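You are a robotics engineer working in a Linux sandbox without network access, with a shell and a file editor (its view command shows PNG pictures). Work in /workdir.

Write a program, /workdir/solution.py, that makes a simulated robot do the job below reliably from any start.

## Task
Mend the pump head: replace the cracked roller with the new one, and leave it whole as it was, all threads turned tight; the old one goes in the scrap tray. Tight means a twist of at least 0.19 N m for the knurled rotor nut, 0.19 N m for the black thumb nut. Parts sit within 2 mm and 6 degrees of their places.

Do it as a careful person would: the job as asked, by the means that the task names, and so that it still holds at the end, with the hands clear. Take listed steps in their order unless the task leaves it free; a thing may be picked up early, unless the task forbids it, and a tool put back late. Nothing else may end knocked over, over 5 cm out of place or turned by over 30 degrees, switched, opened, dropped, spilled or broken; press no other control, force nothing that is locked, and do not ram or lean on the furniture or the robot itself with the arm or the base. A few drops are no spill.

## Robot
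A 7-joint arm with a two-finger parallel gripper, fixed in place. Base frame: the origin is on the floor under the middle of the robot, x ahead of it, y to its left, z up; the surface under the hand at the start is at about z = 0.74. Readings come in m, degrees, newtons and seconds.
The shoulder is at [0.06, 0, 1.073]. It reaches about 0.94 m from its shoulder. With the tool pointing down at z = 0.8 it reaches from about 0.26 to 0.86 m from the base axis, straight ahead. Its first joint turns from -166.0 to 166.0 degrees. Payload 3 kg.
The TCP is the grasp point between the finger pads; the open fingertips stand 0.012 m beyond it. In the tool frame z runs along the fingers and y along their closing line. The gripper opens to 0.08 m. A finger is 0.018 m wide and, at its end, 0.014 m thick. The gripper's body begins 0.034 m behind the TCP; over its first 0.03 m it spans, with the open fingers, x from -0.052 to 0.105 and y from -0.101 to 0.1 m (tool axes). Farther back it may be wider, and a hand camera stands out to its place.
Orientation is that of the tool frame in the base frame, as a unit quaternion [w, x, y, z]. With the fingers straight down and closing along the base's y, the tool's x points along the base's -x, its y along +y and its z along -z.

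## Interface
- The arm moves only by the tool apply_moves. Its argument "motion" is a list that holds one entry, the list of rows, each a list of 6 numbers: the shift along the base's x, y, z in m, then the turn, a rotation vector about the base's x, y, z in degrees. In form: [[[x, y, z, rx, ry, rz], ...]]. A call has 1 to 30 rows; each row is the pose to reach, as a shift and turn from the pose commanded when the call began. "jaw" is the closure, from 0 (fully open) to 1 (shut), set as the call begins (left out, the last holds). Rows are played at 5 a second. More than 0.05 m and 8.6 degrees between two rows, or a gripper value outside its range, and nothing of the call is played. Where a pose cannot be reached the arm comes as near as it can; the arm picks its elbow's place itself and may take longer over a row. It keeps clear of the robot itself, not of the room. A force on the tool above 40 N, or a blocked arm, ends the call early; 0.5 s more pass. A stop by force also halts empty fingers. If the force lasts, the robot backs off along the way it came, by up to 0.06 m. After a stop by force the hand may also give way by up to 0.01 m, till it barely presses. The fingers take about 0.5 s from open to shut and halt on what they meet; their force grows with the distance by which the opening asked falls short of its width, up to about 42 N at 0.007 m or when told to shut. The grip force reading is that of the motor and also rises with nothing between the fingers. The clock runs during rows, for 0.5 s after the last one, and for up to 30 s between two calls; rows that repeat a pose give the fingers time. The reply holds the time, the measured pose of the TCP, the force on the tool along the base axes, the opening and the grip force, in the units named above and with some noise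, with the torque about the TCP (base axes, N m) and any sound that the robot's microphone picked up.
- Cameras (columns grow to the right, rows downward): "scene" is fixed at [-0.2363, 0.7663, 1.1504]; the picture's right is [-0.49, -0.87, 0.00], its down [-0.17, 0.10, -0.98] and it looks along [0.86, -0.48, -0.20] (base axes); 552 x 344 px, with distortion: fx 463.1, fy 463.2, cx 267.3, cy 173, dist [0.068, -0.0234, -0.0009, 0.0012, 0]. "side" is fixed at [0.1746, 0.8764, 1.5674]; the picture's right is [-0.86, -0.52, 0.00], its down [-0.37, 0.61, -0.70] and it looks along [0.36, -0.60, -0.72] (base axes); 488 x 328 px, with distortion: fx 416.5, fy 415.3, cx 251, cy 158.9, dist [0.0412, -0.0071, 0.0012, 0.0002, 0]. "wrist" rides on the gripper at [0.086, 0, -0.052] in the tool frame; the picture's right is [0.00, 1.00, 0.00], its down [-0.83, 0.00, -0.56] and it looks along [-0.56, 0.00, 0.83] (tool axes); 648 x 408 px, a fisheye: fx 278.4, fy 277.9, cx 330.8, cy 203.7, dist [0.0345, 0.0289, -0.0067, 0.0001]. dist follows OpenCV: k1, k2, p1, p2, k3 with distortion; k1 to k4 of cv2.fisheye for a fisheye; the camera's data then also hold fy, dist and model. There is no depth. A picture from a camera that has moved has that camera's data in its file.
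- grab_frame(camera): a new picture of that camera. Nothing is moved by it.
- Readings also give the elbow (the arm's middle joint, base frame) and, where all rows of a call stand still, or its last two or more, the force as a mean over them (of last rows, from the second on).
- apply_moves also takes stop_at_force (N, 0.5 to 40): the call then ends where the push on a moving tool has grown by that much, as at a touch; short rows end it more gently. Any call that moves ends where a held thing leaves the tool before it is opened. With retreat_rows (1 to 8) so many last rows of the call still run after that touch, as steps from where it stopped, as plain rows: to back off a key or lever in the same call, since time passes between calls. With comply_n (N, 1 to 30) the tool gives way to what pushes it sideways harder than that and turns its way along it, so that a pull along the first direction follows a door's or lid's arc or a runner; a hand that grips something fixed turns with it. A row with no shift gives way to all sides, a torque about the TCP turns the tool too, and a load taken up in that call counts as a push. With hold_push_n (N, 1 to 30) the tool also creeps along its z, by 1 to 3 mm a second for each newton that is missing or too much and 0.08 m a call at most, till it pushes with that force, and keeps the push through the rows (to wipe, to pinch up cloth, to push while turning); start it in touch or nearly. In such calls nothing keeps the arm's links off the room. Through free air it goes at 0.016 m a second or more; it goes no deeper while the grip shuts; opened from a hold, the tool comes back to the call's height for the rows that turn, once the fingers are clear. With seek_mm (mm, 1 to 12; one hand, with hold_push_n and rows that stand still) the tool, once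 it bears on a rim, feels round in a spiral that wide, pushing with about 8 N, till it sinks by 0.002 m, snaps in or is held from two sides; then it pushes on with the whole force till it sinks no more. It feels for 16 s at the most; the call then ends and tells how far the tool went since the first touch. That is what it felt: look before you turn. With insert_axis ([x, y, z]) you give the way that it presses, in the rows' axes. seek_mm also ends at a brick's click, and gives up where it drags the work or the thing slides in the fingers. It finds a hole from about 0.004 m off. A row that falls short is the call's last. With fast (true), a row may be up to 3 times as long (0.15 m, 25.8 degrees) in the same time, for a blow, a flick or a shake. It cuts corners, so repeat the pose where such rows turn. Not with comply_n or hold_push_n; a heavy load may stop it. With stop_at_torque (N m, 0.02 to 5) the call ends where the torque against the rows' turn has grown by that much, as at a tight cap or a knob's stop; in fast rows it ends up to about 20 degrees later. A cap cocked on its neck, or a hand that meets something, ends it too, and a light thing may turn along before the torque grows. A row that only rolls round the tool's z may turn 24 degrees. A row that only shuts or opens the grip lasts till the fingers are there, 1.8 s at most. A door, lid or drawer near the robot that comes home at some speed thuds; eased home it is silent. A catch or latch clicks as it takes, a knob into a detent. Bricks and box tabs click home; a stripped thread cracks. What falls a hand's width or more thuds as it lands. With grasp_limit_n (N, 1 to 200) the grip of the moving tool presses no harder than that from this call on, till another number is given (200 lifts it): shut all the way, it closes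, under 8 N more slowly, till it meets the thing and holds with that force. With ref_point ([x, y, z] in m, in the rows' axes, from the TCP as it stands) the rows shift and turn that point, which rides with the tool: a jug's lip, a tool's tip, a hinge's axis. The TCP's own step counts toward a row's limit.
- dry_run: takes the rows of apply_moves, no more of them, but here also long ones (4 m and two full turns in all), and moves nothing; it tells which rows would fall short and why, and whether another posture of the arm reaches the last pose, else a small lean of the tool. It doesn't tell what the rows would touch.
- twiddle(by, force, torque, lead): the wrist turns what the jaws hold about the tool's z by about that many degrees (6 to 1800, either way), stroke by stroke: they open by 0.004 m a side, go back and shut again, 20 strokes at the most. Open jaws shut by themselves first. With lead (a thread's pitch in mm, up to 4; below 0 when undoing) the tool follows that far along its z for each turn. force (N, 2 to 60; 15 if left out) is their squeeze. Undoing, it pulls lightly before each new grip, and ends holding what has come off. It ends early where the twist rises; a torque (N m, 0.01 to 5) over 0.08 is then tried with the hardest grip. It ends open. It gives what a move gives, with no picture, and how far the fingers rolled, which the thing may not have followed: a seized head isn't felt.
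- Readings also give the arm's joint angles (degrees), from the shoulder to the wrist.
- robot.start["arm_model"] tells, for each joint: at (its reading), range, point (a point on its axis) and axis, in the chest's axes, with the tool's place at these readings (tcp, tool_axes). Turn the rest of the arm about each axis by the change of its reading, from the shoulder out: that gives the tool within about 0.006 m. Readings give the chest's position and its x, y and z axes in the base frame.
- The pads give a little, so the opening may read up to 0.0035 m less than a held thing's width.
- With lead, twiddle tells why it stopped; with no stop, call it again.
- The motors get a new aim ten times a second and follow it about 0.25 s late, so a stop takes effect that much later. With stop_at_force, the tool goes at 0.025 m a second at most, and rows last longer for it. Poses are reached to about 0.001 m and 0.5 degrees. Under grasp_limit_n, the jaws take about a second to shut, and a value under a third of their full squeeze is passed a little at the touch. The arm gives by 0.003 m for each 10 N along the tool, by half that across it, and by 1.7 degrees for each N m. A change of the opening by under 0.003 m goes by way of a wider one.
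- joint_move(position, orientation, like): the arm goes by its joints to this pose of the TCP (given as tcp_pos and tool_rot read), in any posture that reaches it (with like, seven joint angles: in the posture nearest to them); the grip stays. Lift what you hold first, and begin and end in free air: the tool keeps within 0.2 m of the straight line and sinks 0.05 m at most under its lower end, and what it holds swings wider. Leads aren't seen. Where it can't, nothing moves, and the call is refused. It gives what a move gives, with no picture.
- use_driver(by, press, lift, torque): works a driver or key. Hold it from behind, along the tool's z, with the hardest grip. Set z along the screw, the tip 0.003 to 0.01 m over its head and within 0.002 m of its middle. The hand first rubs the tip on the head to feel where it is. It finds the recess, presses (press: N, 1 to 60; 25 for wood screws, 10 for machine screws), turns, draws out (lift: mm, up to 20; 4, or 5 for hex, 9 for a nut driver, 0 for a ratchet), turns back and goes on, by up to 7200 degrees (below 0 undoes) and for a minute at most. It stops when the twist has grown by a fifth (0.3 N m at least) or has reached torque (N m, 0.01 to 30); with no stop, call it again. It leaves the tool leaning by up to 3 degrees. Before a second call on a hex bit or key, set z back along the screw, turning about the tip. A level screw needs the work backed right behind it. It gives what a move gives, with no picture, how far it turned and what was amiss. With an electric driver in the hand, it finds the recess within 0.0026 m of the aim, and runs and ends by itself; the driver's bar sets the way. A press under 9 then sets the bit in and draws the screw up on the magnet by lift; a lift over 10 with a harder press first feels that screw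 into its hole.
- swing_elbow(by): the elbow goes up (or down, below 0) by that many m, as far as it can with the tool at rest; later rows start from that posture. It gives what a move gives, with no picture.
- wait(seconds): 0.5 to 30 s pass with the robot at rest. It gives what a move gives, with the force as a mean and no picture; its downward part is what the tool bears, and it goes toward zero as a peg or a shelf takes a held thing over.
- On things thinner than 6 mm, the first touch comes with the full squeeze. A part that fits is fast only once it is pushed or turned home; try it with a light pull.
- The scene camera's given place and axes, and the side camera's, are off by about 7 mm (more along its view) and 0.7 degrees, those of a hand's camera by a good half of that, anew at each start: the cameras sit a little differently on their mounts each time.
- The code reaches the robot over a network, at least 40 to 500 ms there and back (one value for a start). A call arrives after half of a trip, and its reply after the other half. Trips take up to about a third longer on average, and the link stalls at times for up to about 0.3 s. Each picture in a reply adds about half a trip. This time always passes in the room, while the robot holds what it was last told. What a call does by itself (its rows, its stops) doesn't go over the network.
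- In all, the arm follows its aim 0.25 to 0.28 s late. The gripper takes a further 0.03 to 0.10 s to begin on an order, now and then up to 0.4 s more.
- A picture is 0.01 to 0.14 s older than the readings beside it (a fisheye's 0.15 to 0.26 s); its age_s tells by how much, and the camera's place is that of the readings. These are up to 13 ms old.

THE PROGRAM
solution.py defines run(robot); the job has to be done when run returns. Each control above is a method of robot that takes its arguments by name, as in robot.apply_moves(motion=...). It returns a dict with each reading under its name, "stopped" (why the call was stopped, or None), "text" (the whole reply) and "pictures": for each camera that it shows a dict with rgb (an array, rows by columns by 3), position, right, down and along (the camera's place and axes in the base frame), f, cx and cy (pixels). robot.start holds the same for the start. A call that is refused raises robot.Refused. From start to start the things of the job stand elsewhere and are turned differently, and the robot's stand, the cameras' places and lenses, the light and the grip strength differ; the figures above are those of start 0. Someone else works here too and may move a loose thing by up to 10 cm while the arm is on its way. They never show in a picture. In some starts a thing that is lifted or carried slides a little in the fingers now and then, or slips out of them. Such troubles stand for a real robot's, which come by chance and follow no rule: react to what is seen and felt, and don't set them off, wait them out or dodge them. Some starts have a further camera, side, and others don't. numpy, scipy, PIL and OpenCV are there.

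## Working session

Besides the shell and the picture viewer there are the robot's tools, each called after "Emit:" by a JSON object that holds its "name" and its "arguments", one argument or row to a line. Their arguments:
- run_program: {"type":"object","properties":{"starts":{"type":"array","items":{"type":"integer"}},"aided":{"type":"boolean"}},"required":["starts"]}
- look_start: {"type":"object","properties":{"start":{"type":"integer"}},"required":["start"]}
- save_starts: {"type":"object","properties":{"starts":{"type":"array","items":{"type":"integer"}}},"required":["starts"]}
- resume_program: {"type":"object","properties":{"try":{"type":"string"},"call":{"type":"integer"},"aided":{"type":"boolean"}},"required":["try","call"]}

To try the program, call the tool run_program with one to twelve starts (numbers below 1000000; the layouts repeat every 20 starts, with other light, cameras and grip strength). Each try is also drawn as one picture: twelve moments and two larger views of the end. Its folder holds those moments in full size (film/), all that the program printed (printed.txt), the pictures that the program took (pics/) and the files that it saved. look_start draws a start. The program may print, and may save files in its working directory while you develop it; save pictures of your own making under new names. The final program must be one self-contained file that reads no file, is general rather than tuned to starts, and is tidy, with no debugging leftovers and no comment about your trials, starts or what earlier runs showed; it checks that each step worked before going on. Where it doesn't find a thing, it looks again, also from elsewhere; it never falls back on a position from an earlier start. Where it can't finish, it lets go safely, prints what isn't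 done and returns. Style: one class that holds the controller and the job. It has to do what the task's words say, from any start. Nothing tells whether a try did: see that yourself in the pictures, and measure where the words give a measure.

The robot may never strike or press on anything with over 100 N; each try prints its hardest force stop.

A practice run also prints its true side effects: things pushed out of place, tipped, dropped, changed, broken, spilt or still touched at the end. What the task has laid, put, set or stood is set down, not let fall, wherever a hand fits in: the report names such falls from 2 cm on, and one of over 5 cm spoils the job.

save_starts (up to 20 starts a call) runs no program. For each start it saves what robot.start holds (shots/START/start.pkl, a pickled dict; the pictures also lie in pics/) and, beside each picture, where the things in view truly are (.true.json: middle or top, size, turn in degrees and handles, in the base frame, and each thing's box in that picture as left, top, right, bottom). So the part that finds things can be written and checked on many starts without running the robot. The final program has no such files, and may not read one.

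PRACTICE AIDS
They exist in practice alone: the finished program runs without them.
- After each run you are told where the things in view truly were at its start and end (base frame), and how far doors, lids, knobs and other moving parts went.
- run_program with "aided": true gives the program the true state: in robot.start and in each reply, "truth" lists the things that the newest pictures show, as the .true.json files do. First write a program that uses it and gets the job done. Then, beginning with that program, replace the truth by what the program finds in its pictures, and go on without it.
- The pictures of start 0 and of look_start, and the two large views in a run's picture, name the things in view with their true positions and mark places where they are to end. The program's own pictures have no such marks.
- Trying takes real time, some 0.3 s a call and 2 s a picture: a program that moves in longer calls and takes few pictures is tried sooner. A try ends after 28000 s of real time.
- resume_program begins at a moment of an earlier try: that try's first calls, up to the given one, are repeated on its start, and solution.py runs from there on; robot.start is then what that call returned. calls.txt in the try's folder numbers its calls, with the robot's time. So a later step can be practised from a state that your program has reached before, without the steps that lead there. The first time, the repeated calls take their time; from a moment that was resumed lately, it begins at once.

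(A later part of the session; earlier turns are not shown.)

```bash
cd /workdir; ls; wc -l pump.py; cat pump.py
```

```text
__pycache__
base0.py
cal0.py
lib.py
mos.py
old
pics
pump.py
runs
shots
solution.py
start0
t.py
tmp
v1.py
vis.py
825 pump.py
"""Replace the cracked roller of the pump head.

Lengths are in mm and angles in degrees. A pose is (x, y, z, yaw) of the middle
of a thing's foot. The pump's frame has its origin under the rotor, u along the
line of the two posts and v toward the back.
"""
from types import SimpleNamespace

import cv2
import numpy as np
from scipy import ndimage
from scipy.optimize import least_squares
from scipy.spatial.transform import Rotation


class PumpHeadRepair:
    # Colour channels, as weights on red, green and blue.
    LIGHT = np.array([1, 1, 1]) / 3
    DARK = -LIGHT
    RED = np.array([1, -0.5, -0.5])
    TEAL = -RED
    BLUE = np.array([-1.0, 0, 1])
    YELLOW = np.array([0.5, 0.5, -1])

    UP = np.array([0, 0, 1.0])
    TABLE = 740            # nominal height, refined from the pictures
    CARRY = 215            # TCP height over the table that clears the pump
    HIGH = 330             # TCP height for wide views
    STRETCH = 770          # comfortable distance from the shoulder to the wrist
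    FINGERTIP = 12.3       # beyond the TCP
    ROLL_RANGE = (-200, 100)
    TIGHT = 0.30           # N m, with a margin over the 0.19 asked
    POST, STUD_TOP, SHAFT_TOP, PIN_TOP, PIN_CIRCLE = 69, 172.5, 132.7, 111.5, 26
    WIDE_VIEWS = ((0, -240), (-200, -20), (0, -20), (180, -20), (220, -220), (-280, -220))

    def __init__(self, robot):
        self.robot = robot
        self.held = None
        self.read(robot.start)
        self.aim, self.aim_rot = self.tcp, self.rot
        self.shoulder = 1000 * np.add(robot.start["chest position"], robot.start["arm_model"]["point"][0])
        self.mount = np.zeros(6)
        self.pump = None
        self.tray = None
        self.leaflets = []
        self.describe_pump()
        self.describe_parts()

    # ---------------------------------------------------------------- shapes

    @staticmethod
    def place(pose, points):
        """Points of a thing's frame in the base frame."""
        c, s = np.cos(np.radians(pose[3])), np.sin(np.radians(pose[3]))
        return np.asarray(points, float) @ np.array([[c, s, 0], [-s, c, 0], [0, 0, 1]]) + pose[:3]

    @classmethod
    def local(cls, pose, points):
        """Points of the base frame in a thing's frame."""
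        return cls.place([0, 0, 0, -pose[3]], np.asarray(points, float) - pose[:3])

    @staticmethod
    def nearest(angle, to, period=360):
        return to + (angle - to + period / 2) % period - period / 2

    @staticmethod
    def ring(u, v, radius, low, high, count=40, arc=(0, 360)):
        """Outline of an upright cylinder: rows of point, outward normal, bottom and top."""
        angles = np.radians(np.linspace(*arc, count, endpoint=False))
        return np.array([[u + radius * c, v + radius * s, c, s, low, high]
                         for c, s in zip(np.cos(angles), np.sin(angles))])

    @staticmethod
    def box(u, v, half_u, half_v, low, high, corner, count=6):
        """Outline of the straight sides of an upright box, without its corners."""
        rows = []
        for sign in (-1, 1):
            for t in np.linspace(-1, 1, count):
                rows.append([u + sign * half_u, v + t * (half_v - corner), sign, 0, low, high])
                rows.append([u + t * (half_u - corner), v + sign * half_v, 0, sign, low, high])
        return np.array(rows)

    @classmethod
    def disc(cls, *bands):
        """Marks (point and expected shade) on circles given as radius, count, height, shade."""
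        return np.array([(u, v, height, shade) for radius, count, height, shade in bands
                         for u, v in cls.ring(0, 0, radius, 0, 0, count)[:, :2]])

    def describe_pump(self):
        """The look and the solid shape of the pump, the scrap tray's label and the leaflet."""
        both = (-1, 1)
        clamps = np.vstack([self.box(37 * s, -57, 8, 7, 74, 90, 1.5) for s in both])
        race = self.ring(0, 0, 55, 76, 90, 48, (-20, 205))
        heads = [self.ring(self.POST * s, 0, 12.8, 166, 174) for s in both] + [self.ring(0, 0, 11.7, 156.3, 169.5)]
        self.body_outline = [(np.vstack([clamps, race]), self.DARK)]
        self.heads_outline = [(np.vstack(heads), self.DARK)]

        marks = [(37 * s, -57, 84, 0) for s in both] * 2
        marks += [(u, v, 90, 0) for u, v in self.ring(0, 0, 50, 0, 0, 6, (-15, 237))[:, :2]]
        marks += [(78 * s, v, 74, 1) for s in both for v in (-64, -36, 62)]
        marks += [(u, -64, 74, 1) for u in (-62, -15, 0, 15, 62)] + [(50 * s, 64, 74, 1) for s in both]
        marks += [(u, -74, 50, 0) for u in (-60, -20, 20, 60)]
        marks += [(112 * s, v, 0, 0.55) for s in both for v in (-60, 0)] + [(u, -115, 0, 0.55) for u in (-60, 0, 60)]
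        self.body_marks = np.array(marks, float)
        self.pump_marks = np.array(marks + [(u, 0, 167, 0) for u in (-self.POST, 0, self.POST)] * 3, float)

        solids = [self.box(0, 0, 89, 74, 0, 74, 0, 24), clamps, race, self.ring(0, 0, 4, 0, self.SHAFT_TOP, 8)]
        solids += [self.ring(self.POST * s, 0, radius, 0, top, 16)
                   for s in both for radius, top in ((12, 148), (3, self.STUD_TOP))]
        self.pump_solid = np.vstack(solids)[:, [0, 1, 5]]

        label = [(u, 7 * s, 4, 1) for u in (-21, -7, 7, 21) for s in both]
        label += [(u, 17 * s, 4, 0) for u in (-30, -10, 10, 30) for s in both]
        self.label_marks = np.array(label + [(34 * r, 6 * s, 4, 0) for r in both for s in both], float)
        self.tray_solid = self.box(0, 0, 57, 42, 0, 22, 0, 14)[:, [0, 1, 5]]

        sheet = [(u, 0.47 * h, h, 1) for u in range(-200, 201, 40) for h in (6, 22)]
        sheet += [(u, v, 0, 0) for u in range(-200, 201, 40) for v in (-7, -16)]
        sheet += [(u * s, 0.47 * h, h, u < 210) for s in both for h in (22, 50, 80, 110) for u in (202, 220)]
        self.leaflet_marks = np.array(sheet, float)
        self.leaflet_solid = np.array([(u, 0.47 * h, h) for u in range(-210, 211, 14) for h in range(0, 271, 10)])

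    def describe_parts(self):
        """Each part: its measures, its seat in the pump's frame and how it shows in a picture."""
        def part(name, seat, spot, **shape):
            usual = dict(period=None, thread=False, floor=0.15, room=(42, 30), wrist_floor=0)
            return SimpleNamespace(name=name, seat=np.array([*seat, 0.0]), spot=spot, pose=None, lying=False,
                                   **{**usual, **shape})

        def bore(radius, height):
            return self.ring(0, 0, radius, height, height, 24), self.DARK

        def turned(rows, yaw):
            pose = [0, 0, 0, yaw]
            return np.c_[self.place(pose, rows[:, :3])[:, :2], self.place(pose, rows[:, 2:5])[:, :2], rows[:, 4:]]

        thumb_nut = dict(
            width=25.6, top=13, grip=14, entry=self.STUD_TOP, thread=True, channel=self.DARK,
            marks=self.disc((5, 8, 13, 1), (10, 12, 13, 1), (19, 16, 9, 0)),
            outline=[(self.ring(0, 0, 12.8, 5, 13), self.DARK)])
        spacer = dict(
            width=16, top=8, grip=13.5, entry=self.STUD_TOP, channel=self.BLUE,
            marks=self.disc((5.8, 12, 8, 1), (14, 16, 4, 0)),
            outline=[(self.ring(0, 0, 8, 0, 8), self.BLUE)])
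        roller = dict(
            width=22, top=26, grip=28, entry=self.PIN_TOP, channel=self.LIGHT + self.YELLOW, floor=0.05,
            marks=self.disc((0, 1, 26, -0.5), (1.5, 4, 26, -0.5), (6, 8, 26, 1), (8.5, 10, 26, 1), (14, 14, 26, 0)),
            outline=[(self.ring(0, 0, 10.9, 0, 26), None), bore(3.2, 26)])

        self.thumb_nuts = [part("thumb nut", (self.POST * s, 0, 161), (35 * s, -245), **thumb_nut) for s in (-1, 1)]
        self.spacers = [part("spacer", (self.POST * s, 0, 153), (140 + 35 * s, -245), **spacer) for s in (-1, 1)]
        self.new_roller = part("new roller", (0, 0, 78), (110, -175), **roller)
        self.old_roller = part("cracked roller", (0, 0, 78), (110, -175), **dict(
            roller, channel=self.YELLOW, floor=0.15, outline=[(self.ring(0, 0, 10.9, 0, 26), self.YELLOW)]))
        self.rotor_nut = part(
            "rotor nut", (0, 0, 121), (-45, -175), width=25.6, top=13, grip=16.5, entry=self.SHAFT_TOP, thread=True,
            wrist_floor=142.5, channel=self.LIGHT + 2 * self.YELLOW, floor=0.05,
            marks=self.disc((0, 1, 13, -0.5), (2.2, 6, 13, -0.5), (7, 10, 13, 1), (10, 12, 13, 1), (16, 14, 13, 0)),
            outline=[(self.ring(0, 0, 12.7, 5, 13), None), bore(4.2, 13)])

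        arm = self.box(25, 0, 9, 7, 0, 5, 3)
        arm = arm[arm[:, 2] >= 0]
        self.plate = part(
            "rotor plate", (0, 0, 104), (40, -175), width=26, top=17, grip=20, entry=self.SHAFT_TOP, period=120,
            room=(50, 48), channel=self.RED,
            marks=self.disc((9, 6, 17, 1), (19, 3, 5, 1), (31, 3, 5, 1), (31, 3, 5, 1), (42, 12, 3, 0)),
            outline=[(np.vstack([turned(arm, yaw) for yaw in (0, 120, 240)]), self.RED),
                     (self.ring(0, 0, 4.4, 17, 17, 24), self.TEAL)])

        inside, outside = self.box(0, 0, 76, 48, 0, 3, 14, 5), self.box(0, 0, 91, 63, 0, 3, 28, 5)
        self.cover = part(
            "cover", (0, 0, 148), (-185, -215), width=23.4, top=22, grip=19.5, entry=self.STUD_TOP, period=180,
            room=(100, 70), channel=self.TEAL, floor=0.02,
            marks=np.array([(u, v, 3, shade) for rows, shade in ((inside, 1), (outside, 0)) for u, v in rows[:, :2]]),
            outline=[(self.box(0, 0, 83, 55, 0, 5, 22, 12), 2 * self.TEAL + self.DARK / 2),
                     (self.ring(0, 0, 11.7, 8.3, 21.5, 60), self.DARK)])
        self.parts = [*self.thumb_nuts, *self.spacers, self.cover, self.rotor_nut, self.plate,
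                      self.old_roller, self.new_roller]

    # ---------------------------------------------------------------- seeing

    def prepare(self, name, picture):
        rgb = np.asarray(picture["rgb"], np.float32)
        axes = np.array([picture["right"], picture["down"], picture["along"]], float).T
        return dict(picture, rgb=rgb, log=np.log(rgb + 12), on_hand=name == "wrist", gap=self.gap,
                    axes=Rotation.from_matrix(axes).as_matrix(), eye=1000 * np.array(picture["position"], float))

    def look(self):
        """A picture of the hand camera, once the arm has come to rest."""
        self.read(self.robot.wait(seconds=0.6))
        return self.prepare("wrist", self.robot.grab_frame(camera="wrist")["pictures"]["wrist"])

    def camera(self, view):
        if not view["on_hand"]:
            return view["eye"], view["axes"]
        return (view["eye"] + view["axes"] @ self.mount[:3],
                view["axes"] @ Rotation.from_rotvec(self.mount[3:], degrees=True).as_matrix())

    def project(self, view, points):
        """Pixels of points, and whether each is in the picture and clear of the hand."""
        eye, axes = self.camera(view)
        x, y, z = np.moveaxis((points - eye) @ axes, -1, 0)
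        k = view.get("dist", [0] * 5)
        if view.get("model") == "fisheye":
            radius = np.hypot(x, y) + 1e-9
            angle = np.arctan2(radius, z)
            scale = angle * np.polyval([*k[::-1], 1], angle ** 2) / radius
            a, b, seen = x * scale, y * scale, angle < 1.05
        else:
            x, y = x / np.maximum(z, 1), y / np.maximum(z, 1)
            square = x * x + y * y
            scale = np.polyval([k[4], k[1], k[0], 1], square)
            a = x * scale + 2 * k[2] * x * y + k[3] * (square + 2 * x * x)
            b = y * scale + 2 * k[3] * x * y + k[2] * (square + 2 * y * y)
            seen = (z > 1) & (square < 1)
        column, row = view["f"] * a + view["cx"], view.get("fy", view["f"]) * b + view["cy"]
        height, width = view["rgb"].shape[:2]
        seen &= (column > 2) & (column < width - 3) & (row > 2) & (row < height - 3)
        if view["on_hand"]:
            past_pad = abs(a) - view["gap"] / 200
            seen &= (b < 0.55) & ((b < 0.26) | (past_pad < -0.04) | (past_pad > b - 0.08))
        return np.stack([column, row], -1), seen

    def sample(self, view, image, points):
        pixels, seen = self.project(view, points)
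        values = cv2.remap(image, pixels.astype(np.float32), None, cv2.INTER_LINEAR)
        values[~seen] = np.nan
        return values

    def grid(self, pose, half, step):
        u, v = np.meshgrid(*[step * np.arange(-half, half + 1)] * 2)
        return self.place(pose, np.stack([u, v, 0 * u], -1))

    def match(self, view, marks, channel, floor, centre, reach, step, yaws=(0,)):
        """Correlate marks with the picture for each foot place round centre: scores and their poses."""
        half, pad = int(reach / step), int(np.hypot(marks[:, 0], marks[:, 1]).max() / step) + 1
        grid = self.grid([*centre[:3], 0], half + pad, step)
        image = cv2.GaussianBlur((view["log"] @ channel).astype(np.float32), (0, 0), 0.7)
        layers = {h: self.sample(view, image, grid + h * self.UP) for h in set(marks[:, 2])}
        wanted = ((marks[:, 3] - marks[:, 3].mean()) / marks[:, 3].std() / len(marks)).astype(np.float32)
        size = 2 * half + 1
        best, best_yaw = np.zeros((size, size)), np.zeros((size, size))
        for yaw in yaws:
            shifts = pad + np.round(self.place([0, 0, 0, yaw], marks[:, :3]) / step).astype(int)
            stack = np.stack([layers[h][j:j + size, i:i + size] for (i, j, _), h in zip(shifts, marks[:, 2])])
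            seen = np.isfinite(stack)
            stack[~seen] = 0
            count = seen.sum(0, dtype=np.float32) + 1e-6
            stack = (stack - stack.sum(0) / count) * seen
            score = np.tensordot(wanted, stack, 1) / np.sqrt((stack ** 2).sum(0) / count + floor ** 2)
            better = score > best
            best[better], best_yaw[better] = score[better], yaw
        return best, np.dstack([grid[pad:-pad, pad:-pad], best_yaw])

    @staticmethod
    def peaks(scores, poses, least, apart=30, most=12):
        """The best poses that score at least so much, best first."""
        scores, found = scores.copy(), []
        while scores.max() >= least and len(found) < most:
            pose = poses[np.unravel_index(scores.argmax(), scores.shape)]
            scores[np.linalg.norm(poses[..., :2] - pose[:2], axis=-1) < apart] = 0
            found.append(pose.copy())
        return found

    def edges(self, view, outline, channel, pose, reach):
        """The picture's edges within reach pixels of an outline, and how much of the outline is in view."""
        normals = self.place([0, 0, 0, pose[3]], outline[:, 2:5] * [1, 1, 0])
        points = self.place(pose, outline[:, [0, 1, 5]])
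        facing = ((self.camera(view)[0] - points) * normals).sum(1) > 0
        heights = np.where(facing, outline[:, 4], outline[:, 5])
        points[:, 2] = pose[2] + heights
        pixels, seen = self.project(view, points)
        tangent = self.project(view, points + 0.1 * np.cross(self.UP, normals))[0] - pixels
< truncated lines 292-548 >
...nt = np.zeros(6)
        return self.pump is not None

    def track_pump(self):
        """Check that the pump still stands where it stood, and follow it if not. Gives the picture."""
        for height in (self.CARRY, self.CARRY, self.HIGH, self.CARRY):
            view = self.view_from(0, 0, height)
            pose, quality = self.fit([view], self.body_outline, self.pump, (0, 1, 3), (4, 3, 2))
            if quality > 0.55 and height == self.CARRY:
                if np.hypot(*(pose - self.pump)[:2]) > 0.5 or abs(pose[3] - self.pump[3]) > 0.4:
                    self.pump = pose
                return view
            found = self.peaks(*self.match(view, self.body_marks, self.LIGHT, 0.1, self.pump, 130, 2,
                                           self.pump[3] + np.arange(-45, 46, 3)), 0.7)
            if found:
                self.pump = self.fit([view], self.body_outline, found[0], (0, 1, 3), (8, 5, 3, 2))[0]
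        raise RuntimeError("the pump is no longer to be seen")

    def find_leaflets(self):
        """The standing leaflets, which the hand has to keep clear of."""
        maps = [self.match(self.view_from(u, -20, self.HIGH), self.leaflet_marks, self.LIGHT, 0.05,
                           self.place(self.pump, [-200, 150, 0]), 520, 4, self.pump[3] + np.arange(-35, 36, 2.5))
                for u in (-200, 0)]
        first = maps[0][0] > maps[1][0]
        self.leaflets = self.peaks(np.maximum(maps[0][0], maps[1][0]),
                                   np.where(first[..., None], maps[0][1], maps[1][1]), 0.6, apart=400, most=2)

    def find_tray(self):
        """Find the scrap tray by its label and confirm it from straight above."""
        def label(view, centre, reach):
            return self.peaks(*self.match(view, self.label_marks, self.YELLOW, 0.15, centre, reach, 3,
                                          range(0, 180, 10)), 0.78)

        def guesses():
            if self.tray is not None:
                yield self.tray
            for u, v in self.WIDE_VIEWS[2:] + self.WIDE_VIEWS[:2]:
                yield from label(self.view_from(u, v, self.HIGH), self.pump, 480)

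        for guess in guesses():
            found = label(self.view_from(*self.local(self.pump, guess[:3])[:2]), guess, 130)
            if found:
                self.tray = found[0]
                return
        raise RuntimeError("the scrap tray was not found")

    def candidates(self, view, part, centre, reach):
        """Poses on the table round centre at which the picture looks like the part, best first."""
        yaws = self.pump[3] + np.arange(0, part.period, 5) if part.period else (0,)
        step = 3 if part.period else 1.5
        found = self.peaks(*self.match(view, part.marks, part.channel, part.floor, [*centre[:2], self.pump[2]],
                                       reach, step, yaws), 0.68)
        taken = [other.pose for other in self.parts if other is not part and other.pose is not None]
        return [pose for pose in found
                if (abs(self.local(self.pump, pose[:3])[:2]) > (95, 80)).any()
                and np.hypot(*(pose - self.pump)[:2]) < 480
                and np.hypot(*(pose[:2] - self.shoulder[:2])) < self.STRETCH + 110
                and all((abs(self.local(sheet, pose[:3])[:2] - (0, 300)) > (215, 305)).any() for sheet in self.leaflets)
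                and all(np.hypot(*(pose - other)[:2]) > 15 for other in taken)]

    def sightings(self, part):
        """Poses at which the part is seen from close above, each with its picture.

        The place where it was last known comes first, then whatever wide views of the table suggest.
        """
        def guesses():
            if part.pose is not None:
                yield part.pose, 40
                yield part.pose, 150
            for u, v in self.WIDE_VIEWS:
                for pose in self.candidates(self.view_from(u, v, self.HIGH), part, self.pump, 480)[:2]:
                    yield pose, 40

        for guess, reach in guesses():
            view = self.view_from(*self.local(self.pump, guess[:3])[:2])
            for pose in self.candidates(view, part, guess, reach)[:3]:
                pose, quality = self.fit([view], part.outline, pose, (0, 1, 3) if part.period else (0, 1), (4, 3, 2))
                if quality > 0.5:
                    yield pose, view

    def find_rotor_angle(self):
        """The angle of the rotor, from the arms of its plate; it places the plate's seat."""
        for v in (0, 25, -20):
            view = self.view_from(0, v)
            found = self.peaks(*self.match(view, self.plate.marks, self.RED, 0.15, self.on_pump(self.plate.seat), 4,
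                                           1, self.pump[3] + np.arange(0, 120, 3)), 0.6)
            if found:
                pose, quality = self.fit([view], self.plate.outline[:1],
                                         np.r_[self.on_pump(self.plate.seat)[:3], found[0][3]], (0, 1, 3), (4, 3, 2))
                if quality > 0.45:
                    self.plate.seat[3] = pose[3] - self.pump[3]
                    return
        raise RuntimeError("the rotor plate was not recognised")

    def find_cracked_roller(self):
        """The seat of the cracked roller: it is discoloured, the sound ones are pale."""
        pins = [self.place([0, 0, 0, self.plate.seat[3] + turn], [self.PIN_CIRCLE, 0, 0]) for turn in (0, 120, 240)]
        face = self.ring(0, 0, 7, 0, 104, 24)[:, [0, 1, 5]]
        for v in (25, 0, -20):
            view = self.view_from(0, v)
            points = self.place(self.pump, [pin + face for pin in pins])
            tint = np.nanmedian(self.sample(view, view["log"], points) @ self.YELLOW, axis=1)
            order = np.argsort(tint)
            if tint[order[2]] - tint[order[1]] > 0.25:
                self.old_roller.seat[:2] = self.new_roller.seat[:2] = pins[order[2]][:2]
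                rim = self.ring(0, 0, 11, 0, 104, 16)[:, [0, 1, 5]]
                self.pump_solid = np.vstack([self.pump_solid, pins[order[0]] + rim, pins[order[1]] + rim])
                return
        raise RuntimeError("no roller looks cracked")

    # ---------------------------------------------------------------- handling

    def shut_on(self, part):
        """Close the fingers and tell whether they met something as wide as the part."""
        self.set_jaws(0)
        if -3.8 < self.gap - part.width < 1:
            return True
        self.set_jaws(part.width + 10)
        return False

    def hold(self, part, pose, lean=0):
        """Note how the part at pose sits between the fingers, which have centred it."""
        yaw = self.split(self.rot)[0]
        part.offset = self.rot.inv().apply(pose[:3] - self.tcp) * [1, 0, 1]
        part.twist = yaw - pose[3] if part.period else None
        part.lean, part.pose, self.held = lean, None, part

    def tool_for(self, part, pose, yaw):
        """The TCP and attitude that put the held part's foot at pose."""
        rot = self.attitude(yaw, part.lean)
        return pose[:3] - rot.apply(part.offset), rot

    def release(self):
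        part, self.held = self.held, None
        self.set_jaws(part.width + 10)

    def reach_down(self, part, point, rot):
        """Lower the open fingers round a part till the TCP is at point. False if they land on something."""
        self.travel(point, rot, opening=part.width + 10)
        above = point[2] + part.top - part.grip + self.FINGERTIP + 4
        if self.go(np.r_[point[:2], above], step=5, stop_at_force=4):
            return False
        self.align(point, 0.8)
        self.lower(point[2], step=3)
        return self.tcp[2] < point[2] + 2

    def seat_yaw(self, part):
        """The tool's yaw for working at the part's seat."""
        pose = self.on_pump(part.seat)
        if part.seat[2] + part.grip + 34 > self.STUD_TOP - 2:
            return self.pump[3] - 90
        return self.stance(part, pose[:3] + part.grip * self.UP, self.pump[3] + np.arange(0, 360, 15))[0]

    def feel(self, part):
        """Press lightly on the part at its seat: how far its top stands too high, or None if it is missing."""
        pose = self.on_pump(part.seat)
        touch = pose[2] + part.top + self.FINGERTIP
        if np.hypot(*(self.tcp - pose[:3])[:2]) > 4:
            self.travel(pose, self.attitude(self.seat_yaw(part)))
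        clear = max(self.tcp[2] + part.top - part.grip, self.pump[2] + part.entry) + self.FINGERTIP + 5
        self.go(np.r_[self.aim[:2], min(clear, self.pump[2] + self.CARRY)], step=10)
        self.go(np.r_[pose[:2], self.aim[2]], opening=12 if part is self.plate else 10)
        self.align(pose, 0.8)
        felt = self.lower(touch + 3, step=4, force=5) or self.lower(touch - 4, step=1.5, force=4)
        excess = self.tcp[2] - touch
        self.rise()
        return excess if felt else None

    def take_off(self, part, raised=0):
        """Grip the part at its seat, or so much above, undo it if it is a nut, and lift it off its pin."""
        self.track_pump()
        pose = self.on_pump(part.seat) + [0, 0, raised, 0]
        point = np.r_[pose[:2], max(pose[2] + part.grip, self.pump[2] + part.wrist_floor)]
        if not (self.reach_down(part, point, self.attitude(self.seat_yaw(part))) and self.shut_on(part)):
            return False
        if part.thread:
            pose[2] = self.unscrew(part, pose)
        self.hold(part, pose)
        top = self.tcp[2] + self.pump[2] + part.entry - pose[2] + 5
        for force in (10, 15, 20):
            if not self.lower(top, step=3, force=force):
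                return True
        self.release()
        return False

    def unscrew(self, part, pose):
        """Turn the gripped nut off stroke by stroke. Gives the height of its foot once it is free."""
        seat, turns = self.on_pump(part.seat)[2], pose[2] - self.on_pump(part.seat)[2]
        for _ in range(16):
            before = self.roll
            self.turn_wrist(self.ROLL_RANGE[0], opening=0)
            turns += (before - self.roll) / 360
            height = seat + min(turns, 6.5)
            if turns > 5.5:
                start = self.tcp[2]
                if not self.lower(start + 6, step=2, force=6) and self.gap > part.width - 4:
                    return height + self.tcp[2] - start
            self.turn_wrist(self.ROLL_RANGE[1], opening=part.width + 9)
            self.go(np.r_[pose[:2], max(height + part.grip - 1, self.pump[2] + part.wrist_floor)])
        raise RuntimeError(f"the {part.name} does not come off")

    def screw_on(self, part):
        """Run the nut down its thread and tighten it. False if it never met its seat."""
        seat, turns = self.on_pump(part.seat), 0
        for stroke in range(14):
            before = self.roll
            push = dict(hold_push_n=4) if stroke < 2 or stroke % 3 == 2 and turns > 7 else {}
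            stop = self.turn_wrist(self.ROLL_RANGE[1], 23.5 if turns < 4.6 else 12, opening=0, stop_at_torque=0.15, **push)
            turns += (self.roll - before) / 360
            if not -3.8 < self.gap - part.width < 1:
                return False
            if stop and self.tighten(part):
                return True
            self.held = None
            self.turn_wrist(self.ROLL_RANGE[0], opening=part.width + 9)
            height = seat[2] + max(6.5 - turns, 0) + part.grip - 1
            self.go(np.r_[seat[:2], max(height, self.pump[2] + part.wrist_floor)])
        return False

    def twist(self, readings=3):
        """The mean torque with which the hand turns clockwise."""
        total = 0
        for _ in range(readings):
            self.read(self.robot.wait(seconds=0.5))
            total += self.reply["moment"][2]
        return total / readings

    def tighten(self, part):
        """Turn on in small steps till the torque is reached. False if the wrist runs out of travel first."""
        while self.roll < self.ROLL_RANGE[1] + 8:
            missing = self.TIGHT - self.reply["moment"][2]
            if missing < 0.03:
                missing = self.TIGHT - self.twist()
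                if missing < 0:
                    return True
            turn = np.clip(missing / 0.025, 2, 8)
            self.play([[0, 0, 0, 0, 0, -turn]] * 2)
        return False

    def put_down(self, pose, yaw):
        """Set the held part down at pose. False, and still holding it, if it lands on something else."""
        part = self.held
        point, rot = self.tool_for(part, pose, yaw)
        self.travel(point, rot)
        touched = self.go(point + 14 * self.UP, step=5, stop_at_force=4) or self.lower(point[2] - 9, step=2.5, force=3)
        if not touched or self.tcp[2] > point[2] + 10:
            self.rise()
            return False
        self.release()
        part.pose = pose
        self.rise()
        return True

    def park(self, spot=None):
        """Set the held part down on the bare table."""
        part = self.held
        for _ in range(4):
            spot = self.free_spot(part) if spot is None else spot
            yaw = self.pump[3] - 90
            if self.put_down(np.r_[spot[:3], yaw - (part.twist or 0)], yaw):
                return
            spot, part.spot = None, (part.spot[0] + 70, part.spot[1])
        raise RuntimeError(f"the {part.name} could not be set down")

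    def pick_up(self, part):
        """Find the part on the table and take it, upright in the hand."""
        shunned = []
        for _ in range(8):
            for pose, view in self.sightings(part):
                if part.period:
                    yaws = pose[3] + self.seat_yaw(part) - self.on_pump(part.seat)[3] + np.arange(0, 360, part.period)
                else:
                    yaws = self.pump[3] + np.arange(0, 360, 15)
                yaw, lean = self.stance(part, pose[:3] + part.grip * self.UP, yaws, (0, -8, -15, 10, 20, 30), shunned)
                rot = self.attitude(yaw, lean)
                self.travel(pose, rot, opening=part.width + 10)
                self.go(pose[:3] + (part.grip + 55) * self.UP, step=5, stop_at_force=4)
                pose, quality = self.fit([view, self.look()], part.outline, pose,
                                         (0, 1, 2, 3) if part.period else (0, 1, 2))
                if quality > 0.5 and -3 < pose[2] - self.pump[2] < 8:
                    break
            else:
                raise RuntimeError(f"the {part.name} was not found")
            part.pose = pose
            point = pose[:3] + (part.grip + abs(lean) / 10) * self.UP
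            self.go(np.r_[point[:2], self.aim[2]], self.attitude(yaw + self.drift(part, pose, yaws), lean))
            if self.descend_on(part, point) and self.shut_on(part):
                self.hold(part, pose, lean)
                self.rise()
                if not lean:
                    return
                self.park()
            else:
                shunned.append(yaw)
                self.rise()
        raise RuntimeError(f"the {part.name} could not be picked up")
```

```bash
cd /workdir; sed -n 285,555p pump.py
```

```text
    def fit(self, views, model, pose, free, reaches=(6, 4, 2, 2), calibrate=False):
        """Fit outlines to edges by the free entries of pose, and by the camera's mount when calibrating.

        Gives the pose and the share of the outlines that lies on edges.
        """
        state = np.r_[pose, 0.0, self.mount]
        free = [*free, 4, *(range(5, 11) if calibrate else ())]

        def misfit(values):
            state[free] = values
            self.mount = state[5:].copy()
            gaps = []
            for view, e, _ in seen:
                points = self.place(state, np.c_[e[:, :2] + state[4] * e[:, 2:4], e[:, 4]])
                gaps.append(((self.project(view, points)[0] - e[:, 5:7]) * e[:, 7:]).sum(1))
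            return np.concatenate([*gaps, 0.05 * (values - start), 3 * state[4:5]])

        for reach in reaches:
            seen = [(view, *self.edges(view, *piece, state[:4], reach)) for view in views for piece in model]
            start = state[free]
            gaps = misfit(least_squares(misfit, start, loss="cauchy", f_scale=reach / 5).x)[:-len(free) - 1]
        return state[:4], (abs(gaps) < 0.8).sum() / max(sum(count for *_, count in seen), 20)

    def bare_table(self, view, pose):
        """Which cells of a 2 mm grid round pose belong to the largest plain stretch of table."""
        grid = self.grid(pose, 170, 2)
        flat = self.sample(view, cv2.GaussianBlur(view["log"], (0, 0), 0.8), grid)
        flat = np.dstack([0.55 * flat @ self.LIGHT, flat @ self.RED, flat @ self.BLUE])
        slope = np.hypot(*(ndimage.gaussian_filter(flat, (0.8, 0.8, 0), order=order, truncate=2.5)
                           for order in ((1, 0, 0), (0, 1, 0))))
        patches, _ = ndimage.label(ndimage.binary_opening(slope.max(2) < 0.02, iterations=2))
        return patches == np.bincount(patches.ravel(), minlength=2)[1:].argmax() + 1, grid

    # ---------------------------------------------------------------- moving

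    def read(self, reply):
        """Take in the readings. Raises InterruptedError if the held part has left the fingers."""
        self.reply = reply
        self.tcp = 1000 * np.array(reply["tcp_pos"], float)
        self.rot = Rotation.from_quat(np.roll(reply["tool_rot"], -1))
        self.gap = 1000 * reply["grip_width"]
        self.roll = reply["joint angles"][6]
        if self.held and self.gap < self.held.width - 6:
            part, self.held = self.held, None
            part.pose = np.r_[self.tcp[:2], self.pump[2:]]
            self.aim, self.aim_rot = self.tcp, self.rot
            raise InterruptedError(f"the {part.name} slipped out of the fingers")

    def play(self, rows, opening=None, **options):
        """Play rows and keep track of the commanded pose. Gives the reason of a stop, or None."""
        rows = np.array(rows, float)
        if opening is not None:
            options["jaw"] = 1 - opening / 80
        self.read(self.robot.apply_moves(motion=[(rows * [1e-3, 1e-3, 1e-3, 1, 1, 1]).tolist()], **options))
        lag = (Rotation.from_rotvec(rows[-1, 3:], degrees=True) * self.aim_rot * self.rot.inv()).as_rotvec(degrees=True)
        short = self.aim + rows[-1, :3] - self.tcp
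        if self.reply["stopped"]:
            lag, short = lag * (abs(lag) < 0.5), short * (abs(short) < 1)
        self.aim = self.tcp + np.clip(short, -1, 1)
        self.aim_rot = Rotation.from_rotvec(np.clip(lag, -0.4, 0.4), degrees=True) * self.rot
        return self.reply["stopped"]

    @staticmethod
    def attitude(yaw, lean=0, side=0):
        """The tool pointing down with its camera toward yaw, leant about its y and x axes."""
        return Rotation.from_euler("ZXYX"[:2], [yaw, 180], degrees=True) * Rotation.from_euler("yx", [lean, side], degrees=True)

    def split(self, rot):
        """An attitude as the yaw of the upright tool and a tilt about a level axis."""
        axis = rot.apply(self.UP)
        tilt = np.cross(axis, self.UP)
        tilt *= np.degrees(np.arccos(np.clip(-axis[2], -1, 1))) / max(np.linalg.norm(tilt), 1e-9)
        x, y, _ = (Rotation.from_rotvec(-tilt, degrees=True) * rot).apply([1, 0, 0])
        return np.degrees(np.arctan2(y, x)), tilt

    def homeward(self, point):
        """The yaw from point toward the shoulder; the wrist's roll is zero at that yaw."""
        x, y = self.shoulder[:2] - point[:2]
        return np.degrees(np.arctan2(y, x))

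    def go(self, point, rot=None, step=35, **options):
        """Move in a straight line, turning the way that keeps the wrist within its range."""
        start = self.aim
        yaw, tilt = self.split(self.aim_rot)
        yaw = self.nearest(yaw, self.homeward(start) - self.roll)
        turn, tip = 0, np.zeros(3)
        if rot is not None:
            home = self.nearest(self.homeward(point), self.homeward(start))
            turn = self.nearest(self.split(rot)[0], home - np.mean(self.ROLL_RANGE)) - yaw
            tip = self.split(rot)[1] - tilt
        count = int(max(np.linalg.norm(point - start) / step, np.hypot(turn, np.linalg.norm(tip)) / 8)) + 1
        shares = np.r_[np.arange(1, count + 1) / count, 1]
        for batch in np.array_split(shares, len(shares) // (21 if abs(turn) > 160 else 30) + 1):
            rows = []
            for s in batch:
                goal = Rotation.from_rotvec(tilt + s * tip, degrees=True) * self.attitude(yaw + s * turn)
                rows.append(np.r_[start + s * (point - start) - self.aim,
                                  (goal * self.aim_rot.inv()).as_rotvec(degrees=True)])
            stop = self.play(rows, **options)
            if stop:
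                return stop
        return None

    def lower(self, z, step=5, force=4):
        """Go straight to height z, or till something is touched. Gives the reason of a stop, or None."""
        return self.go(np.r_[self.aim[:2], z], step=step, stop_at_force=force)

    def rise(self):
        """Go straight up to the carrying height."""
        height = (self.TABLE if self.pump is None else self.pump[2]) + self.CARRY
        if self.tcp[2] < height - 5:
            self.go(np.r_[self.aim[:2], height], step=15)

    def travel(self, point, rot, height=CARRY, **options):
        """Go over everything to a height above point, or as near as the arm reaches."""
        self.rise()
        goal = np.r_[point[:2], self.pump[2] + height]
        wrist = goal - 207 * rot.apply(self.UP) - self.shoulder
        excess = np.hypot(*wrist[:2]) - np.sqrt((self.STRETCH + 25) ** 2 - wrist[2] ** 2)
        goal[:2] -= max(excess, 0) * wrist[:2] / np.hypot(*wrist[:2])
        if self.go(goal, rot, step=25 if self.held else 35, **options):
            raise RuntimeError("the arm was stopped on its way: " + self.reply["stopped"])

    def view_from(self, u, v, height=CARRY):
        """A picture from above a place in the pump's frame, with the camera on the robot's side."""
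        self.travel(self.place(self.pump, [u, v, 0]), self.attitude(self.pump[3] - 90), height)
        return self.look()

    def align(self, point, tolerance=0.45):
        """Come closer to point, in x and y, than the motors' dead band, by stepping aside and back."""
        for attempt in range(7):
            error = point[:2] - self.tcp[:2]
            if np.hypot(*error) < tolerance:
                return
            wrong = abs(error) > 0.6 * tolerance
            shift = np.r_[error * wrong * (0.8 if attempt == 0 or np.hypot(*error) > 1 else 0.4), 0, 0, 0, 0]
            aside = np.r_[wrong * (1.3 + 0.37 * (attempt % 3)) * (-1) ** attempt, 0, 0, 0, 0]
            if self.play([shift + aside, shift, shift], stop_at_force=5):
                return

    def turn_wrist(self, roll, pace=23.5, **options):
        """Roll the tool till the last joint stands at roll, after one still row for the fingers."""
        turn = np.clip(self.roll - roll, -28 * pace, 28 * pace)
        count = int(abs(turn) / pace) + 1
        return self.play([[0, 0, 0, 0, 0, turn * i / count] for i in range(count + 1)], **options)

    def set_jaws(self, opening):
        self.play([[0] * 6] * 2, opening)

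    # ---------------------------------------------------------------- planning

    def on_pump(self, seat):
        return np.r_[self.place(self.pump, seat[:3]), self.pump[3] + seat[3]]

    def obstacles(self, part):
        points = [self.place(self.pump, self.pump_solid)]
        points += [self.place(pose, self.leaflet_solid) for pose in self.leaflets]
        if self.tray is not None:
            points.append(self.place(self.tray, self.tray_solid))
        for other in self.parts:
            if other is not part and other.pose is not None:
                radius = 34 if other is self.plate else other.width / 2
                points.append(self.place(other.pose, self.ring(0, 0, radius, 0, other.top, 12)[:, [0, 1, 5]]))
        return np.vstack(points)

    def stance(self, part, point, yaws, leans=(0,), shunned=(), extra=np.zeros((0, 3))):
        """The yaw and lean with which the hand comes down on point with the most room and least effort."""
        half = part.width / 2 + 5
        # Boxes of the hand in the tool's frame: x from, x to, |y| from, |y| to, z up to.
        hand = np.array([(-9, 9, half, half + 14, 12), (-9, 9, half, half + 32, -12), (-30, 30, -1, 102, -34),
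                         (-52, 0, -1, 20, -34), (67, 105, -1, 17, -34), (0, 67, -1, 10, -72), (-50, 50, -1, 50, -100)])
        points = np.vstack([self.obstacles(part), extra]) - point
        points = points[np.hypot(points[:, 0], points[:, 1]) < 220]
        points = np.vstack([points - drop * self.UP for drop in (0, 30, 60, 100)] + [[0, 0, -999]])

        def cost(choice):
            yaw, lean = choice
            rot = self.attitude(yaw, lean)
            x, y, z = rot.inv().apply(points).T[..., None]
            room = np.max([hand[:, 0] - x, x - hand[:, 1], hand[:, 2] - abs(y), abs(y) - hand[:, 3],
                           z - hand[:, 4]], axis=0).min()
            stretch = np.linalg.norm(point - 207 * rot.apply(self.UP) - self.shoulder)
            roll = self.nearest(self.homeward(point) - yaw, np.mean(self.ROLL_RANGE))
            return (10 * max(12 - room, 0) + 3 * max(stretch - self.STRETCH, 0) + (40 + abs(lean)) * (lean != 0)
                    + 0.1 * abs(self.nearest(yaw - self.pump[3] + 90, 0))
                    + 1000 * (not self.ROLL_RANGE[0] < roll < self.ROLL_RANGE[1])
                    + sum(60 for bad in shunned if abs(self.nearest(yaw - bad, 0, 180)) < 25))

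        return min(((yaw, lean) for yaw in yaws for lean in leans), key=cost)

    def free_spot(self, part):
        """A pose on the bare table in front of the pump with room for the part and the fingers."""
        for u in (part.spot[0] / 2, -200, 200):
            centre = self.on_pump([u, -220, 0, 0])
            bare, grid = self.bare_table(self.view_from(u, -225), centre)
            fits = ndimage.minimum_filter(bare, (part.room[1], part.room[0]), mode="constant")
            where = self.local(self.pump, grid)
            fits &= (where[..., 1] < -165) & (np.linalg.norm(grid[..., :2] - self.shoulder[:2], axis=-1) > 310)
            for other in self.parts:
                if other is not part and other.pose is not None:
                    apart = abs(where - self.local(self.pump, other.pose[:3]))[..., :2]
                    fits &= (apart > np.add(part.room, other.room) - 22).any(-1)
            if fits.any():
                return np.r_[grid[fits][np.linalg.norm(where[fits][:, :2] - part.spot, axis=1).argmin()], self.pump[3]]
        raise RuntimeError(f"there is no free place for the {part.name}")

    # ---------------------------------------------------------------- finding

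    def find_pump(self):
        """Find the pump roughly in whatever pictures there are, then closely from above."""
        foot = np.r_[self.shoulder[:2], self.TABLE]
        views = [self.prepare(*item) for item in self.robot.start["pictures"].items()]
        bearing = self.homeward(self.tcp) + 180
        for swing in (0, -45, 45, -90, 90, None):
            maps = [self.match(view, self.pump_marks, self.LIGHT, 0.1, foot, 880, 6, range(0, 360, 10))
                    for view in views]
            poses = maps[0][1]
            votes = sum(np.maximum(ndimage.maximum_filter(scores, 9) - 0.5, 0) for scores, _ in maps)
            votes = ndimage.uniform_filter(votes, 5) * (abs(np.linalg.norm(poses[..., :3] - foot, axis=-1) - 620) < 260)
            for guess in self.peaks(votes, poses, 0.2, apart=150, most=2):
                rot = self.attitude(self.homeward(guess))
                self.go(guess[:3] + self.HIGH * self.UP + rot.apply([40, 0, 0]), rot, opening=36)
                found = self.peaks(*self.match(self.look(), self.pump_marks, self.LIGHT, 0.1, guess, 150, 2,
                                               range(0, 360, 4)), 0.75)
                if found and self.calibrate(found[0]):
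                    return
            if swing is not None:
                self.go(self.place([*foot, bearing + swing], [340, 0, 420]), self.attitude(bearing + swing + 180))
                views = [self.look()]
        raise RuntimeError("the pump was not found")

    def calibrate(self, guess):
        """Measure the pump's pose and the hand camera's mount together, from several sides."""
        self.pump = guess
        views = [self.view_from(0, -20, self.HIGH)]
        for u, v, height, yaw, side in ((0, 0, 215, -90, 0), (-28, 20, 238, -90, 20), (28, 20, 238, -90, -20),
                                        (10, 6, 260, -150, 0), (-10, 6, 260, -30, 0), (0, 25, 235, -90, 0)):
            self.travel(self.place(guess, [u, v, 0]), self.attitude(guess[3] + yaw, side=side), height)
            views.append(self.look())
        pose, _ = self.fit(views[:1], self.heads_outline, guess, (0, 1, 3), (8, 5, 3))
        pose, _ = self.fit(views, self.heads_outline, pose, (0, 1, 3), (16, 12, 8, 5), calibrate=True)
        pose, quality = self.fit(views, self.heads_outline + self.body_outline, pose, (0, 1, 2, 3), (4, 3, 2, 2),
                                 calibrate=True)
        self.pump = pose if quality > 0.6 else None
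        if self.pump is None:
            self.mount = np.zeros(6)
        return self.pump is not None

    def track_pump(self):
        """Check that the pump still stands where it stood, and follow it if not. Gives the picture."""
        for height in (self.CARRY, self.CARRY, self.HIGH, self.CARRY):
            view = self.view_from(0, 0, height)
            pose, quality = self.fit([view], self.body_outline, self.pump, (0, 1, 3), (4, 3, 2))
            if quality > 0.55 and height == self.CARRY:
                if np.hypot(*(pose - self.pump)[:2]) > 0.5 or abs(pose[3] - self.pump[3]) > 0.4:
                    self.pump = pose
                return view
            found = self.peaks(*self.match(view, self.body_marks, self.LIGHT, 0.1, self.pump, 130, 2,
                                           self.pump[3] + np.arange(-45, 46, 3)), 0.7)
            if found:
                self.pump = self.fit([view], self.body_outline, found[0], (0, 1, 3), (8, 5, 3, 2))[0]
        raise RuntimeError("the pump is no longer to be seen")

    def find_leaflets(self):
        """The standing leaflets, which the hand has to keep clear of."""
        maps = [self.match(self.view_from(u, -20, self.HIGH), self.leaflet_marks, self.LIGHT, 0.05,
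                           self.place(self.pump, [-200, 150, 0]), 520, 4, self.pump[3] + np.arange(-35, 36, 2.5))
                for u in (-200, 0)]
        first = maps[0][0] > maps[1][0]
        self.leaflets = self.peaks(np.maximum(maps[0][0], maps[1][0]),
                                   np.where(first[..., None], maps[0][1], maps[1][1]), 0.6, apart=400, most=2)
```

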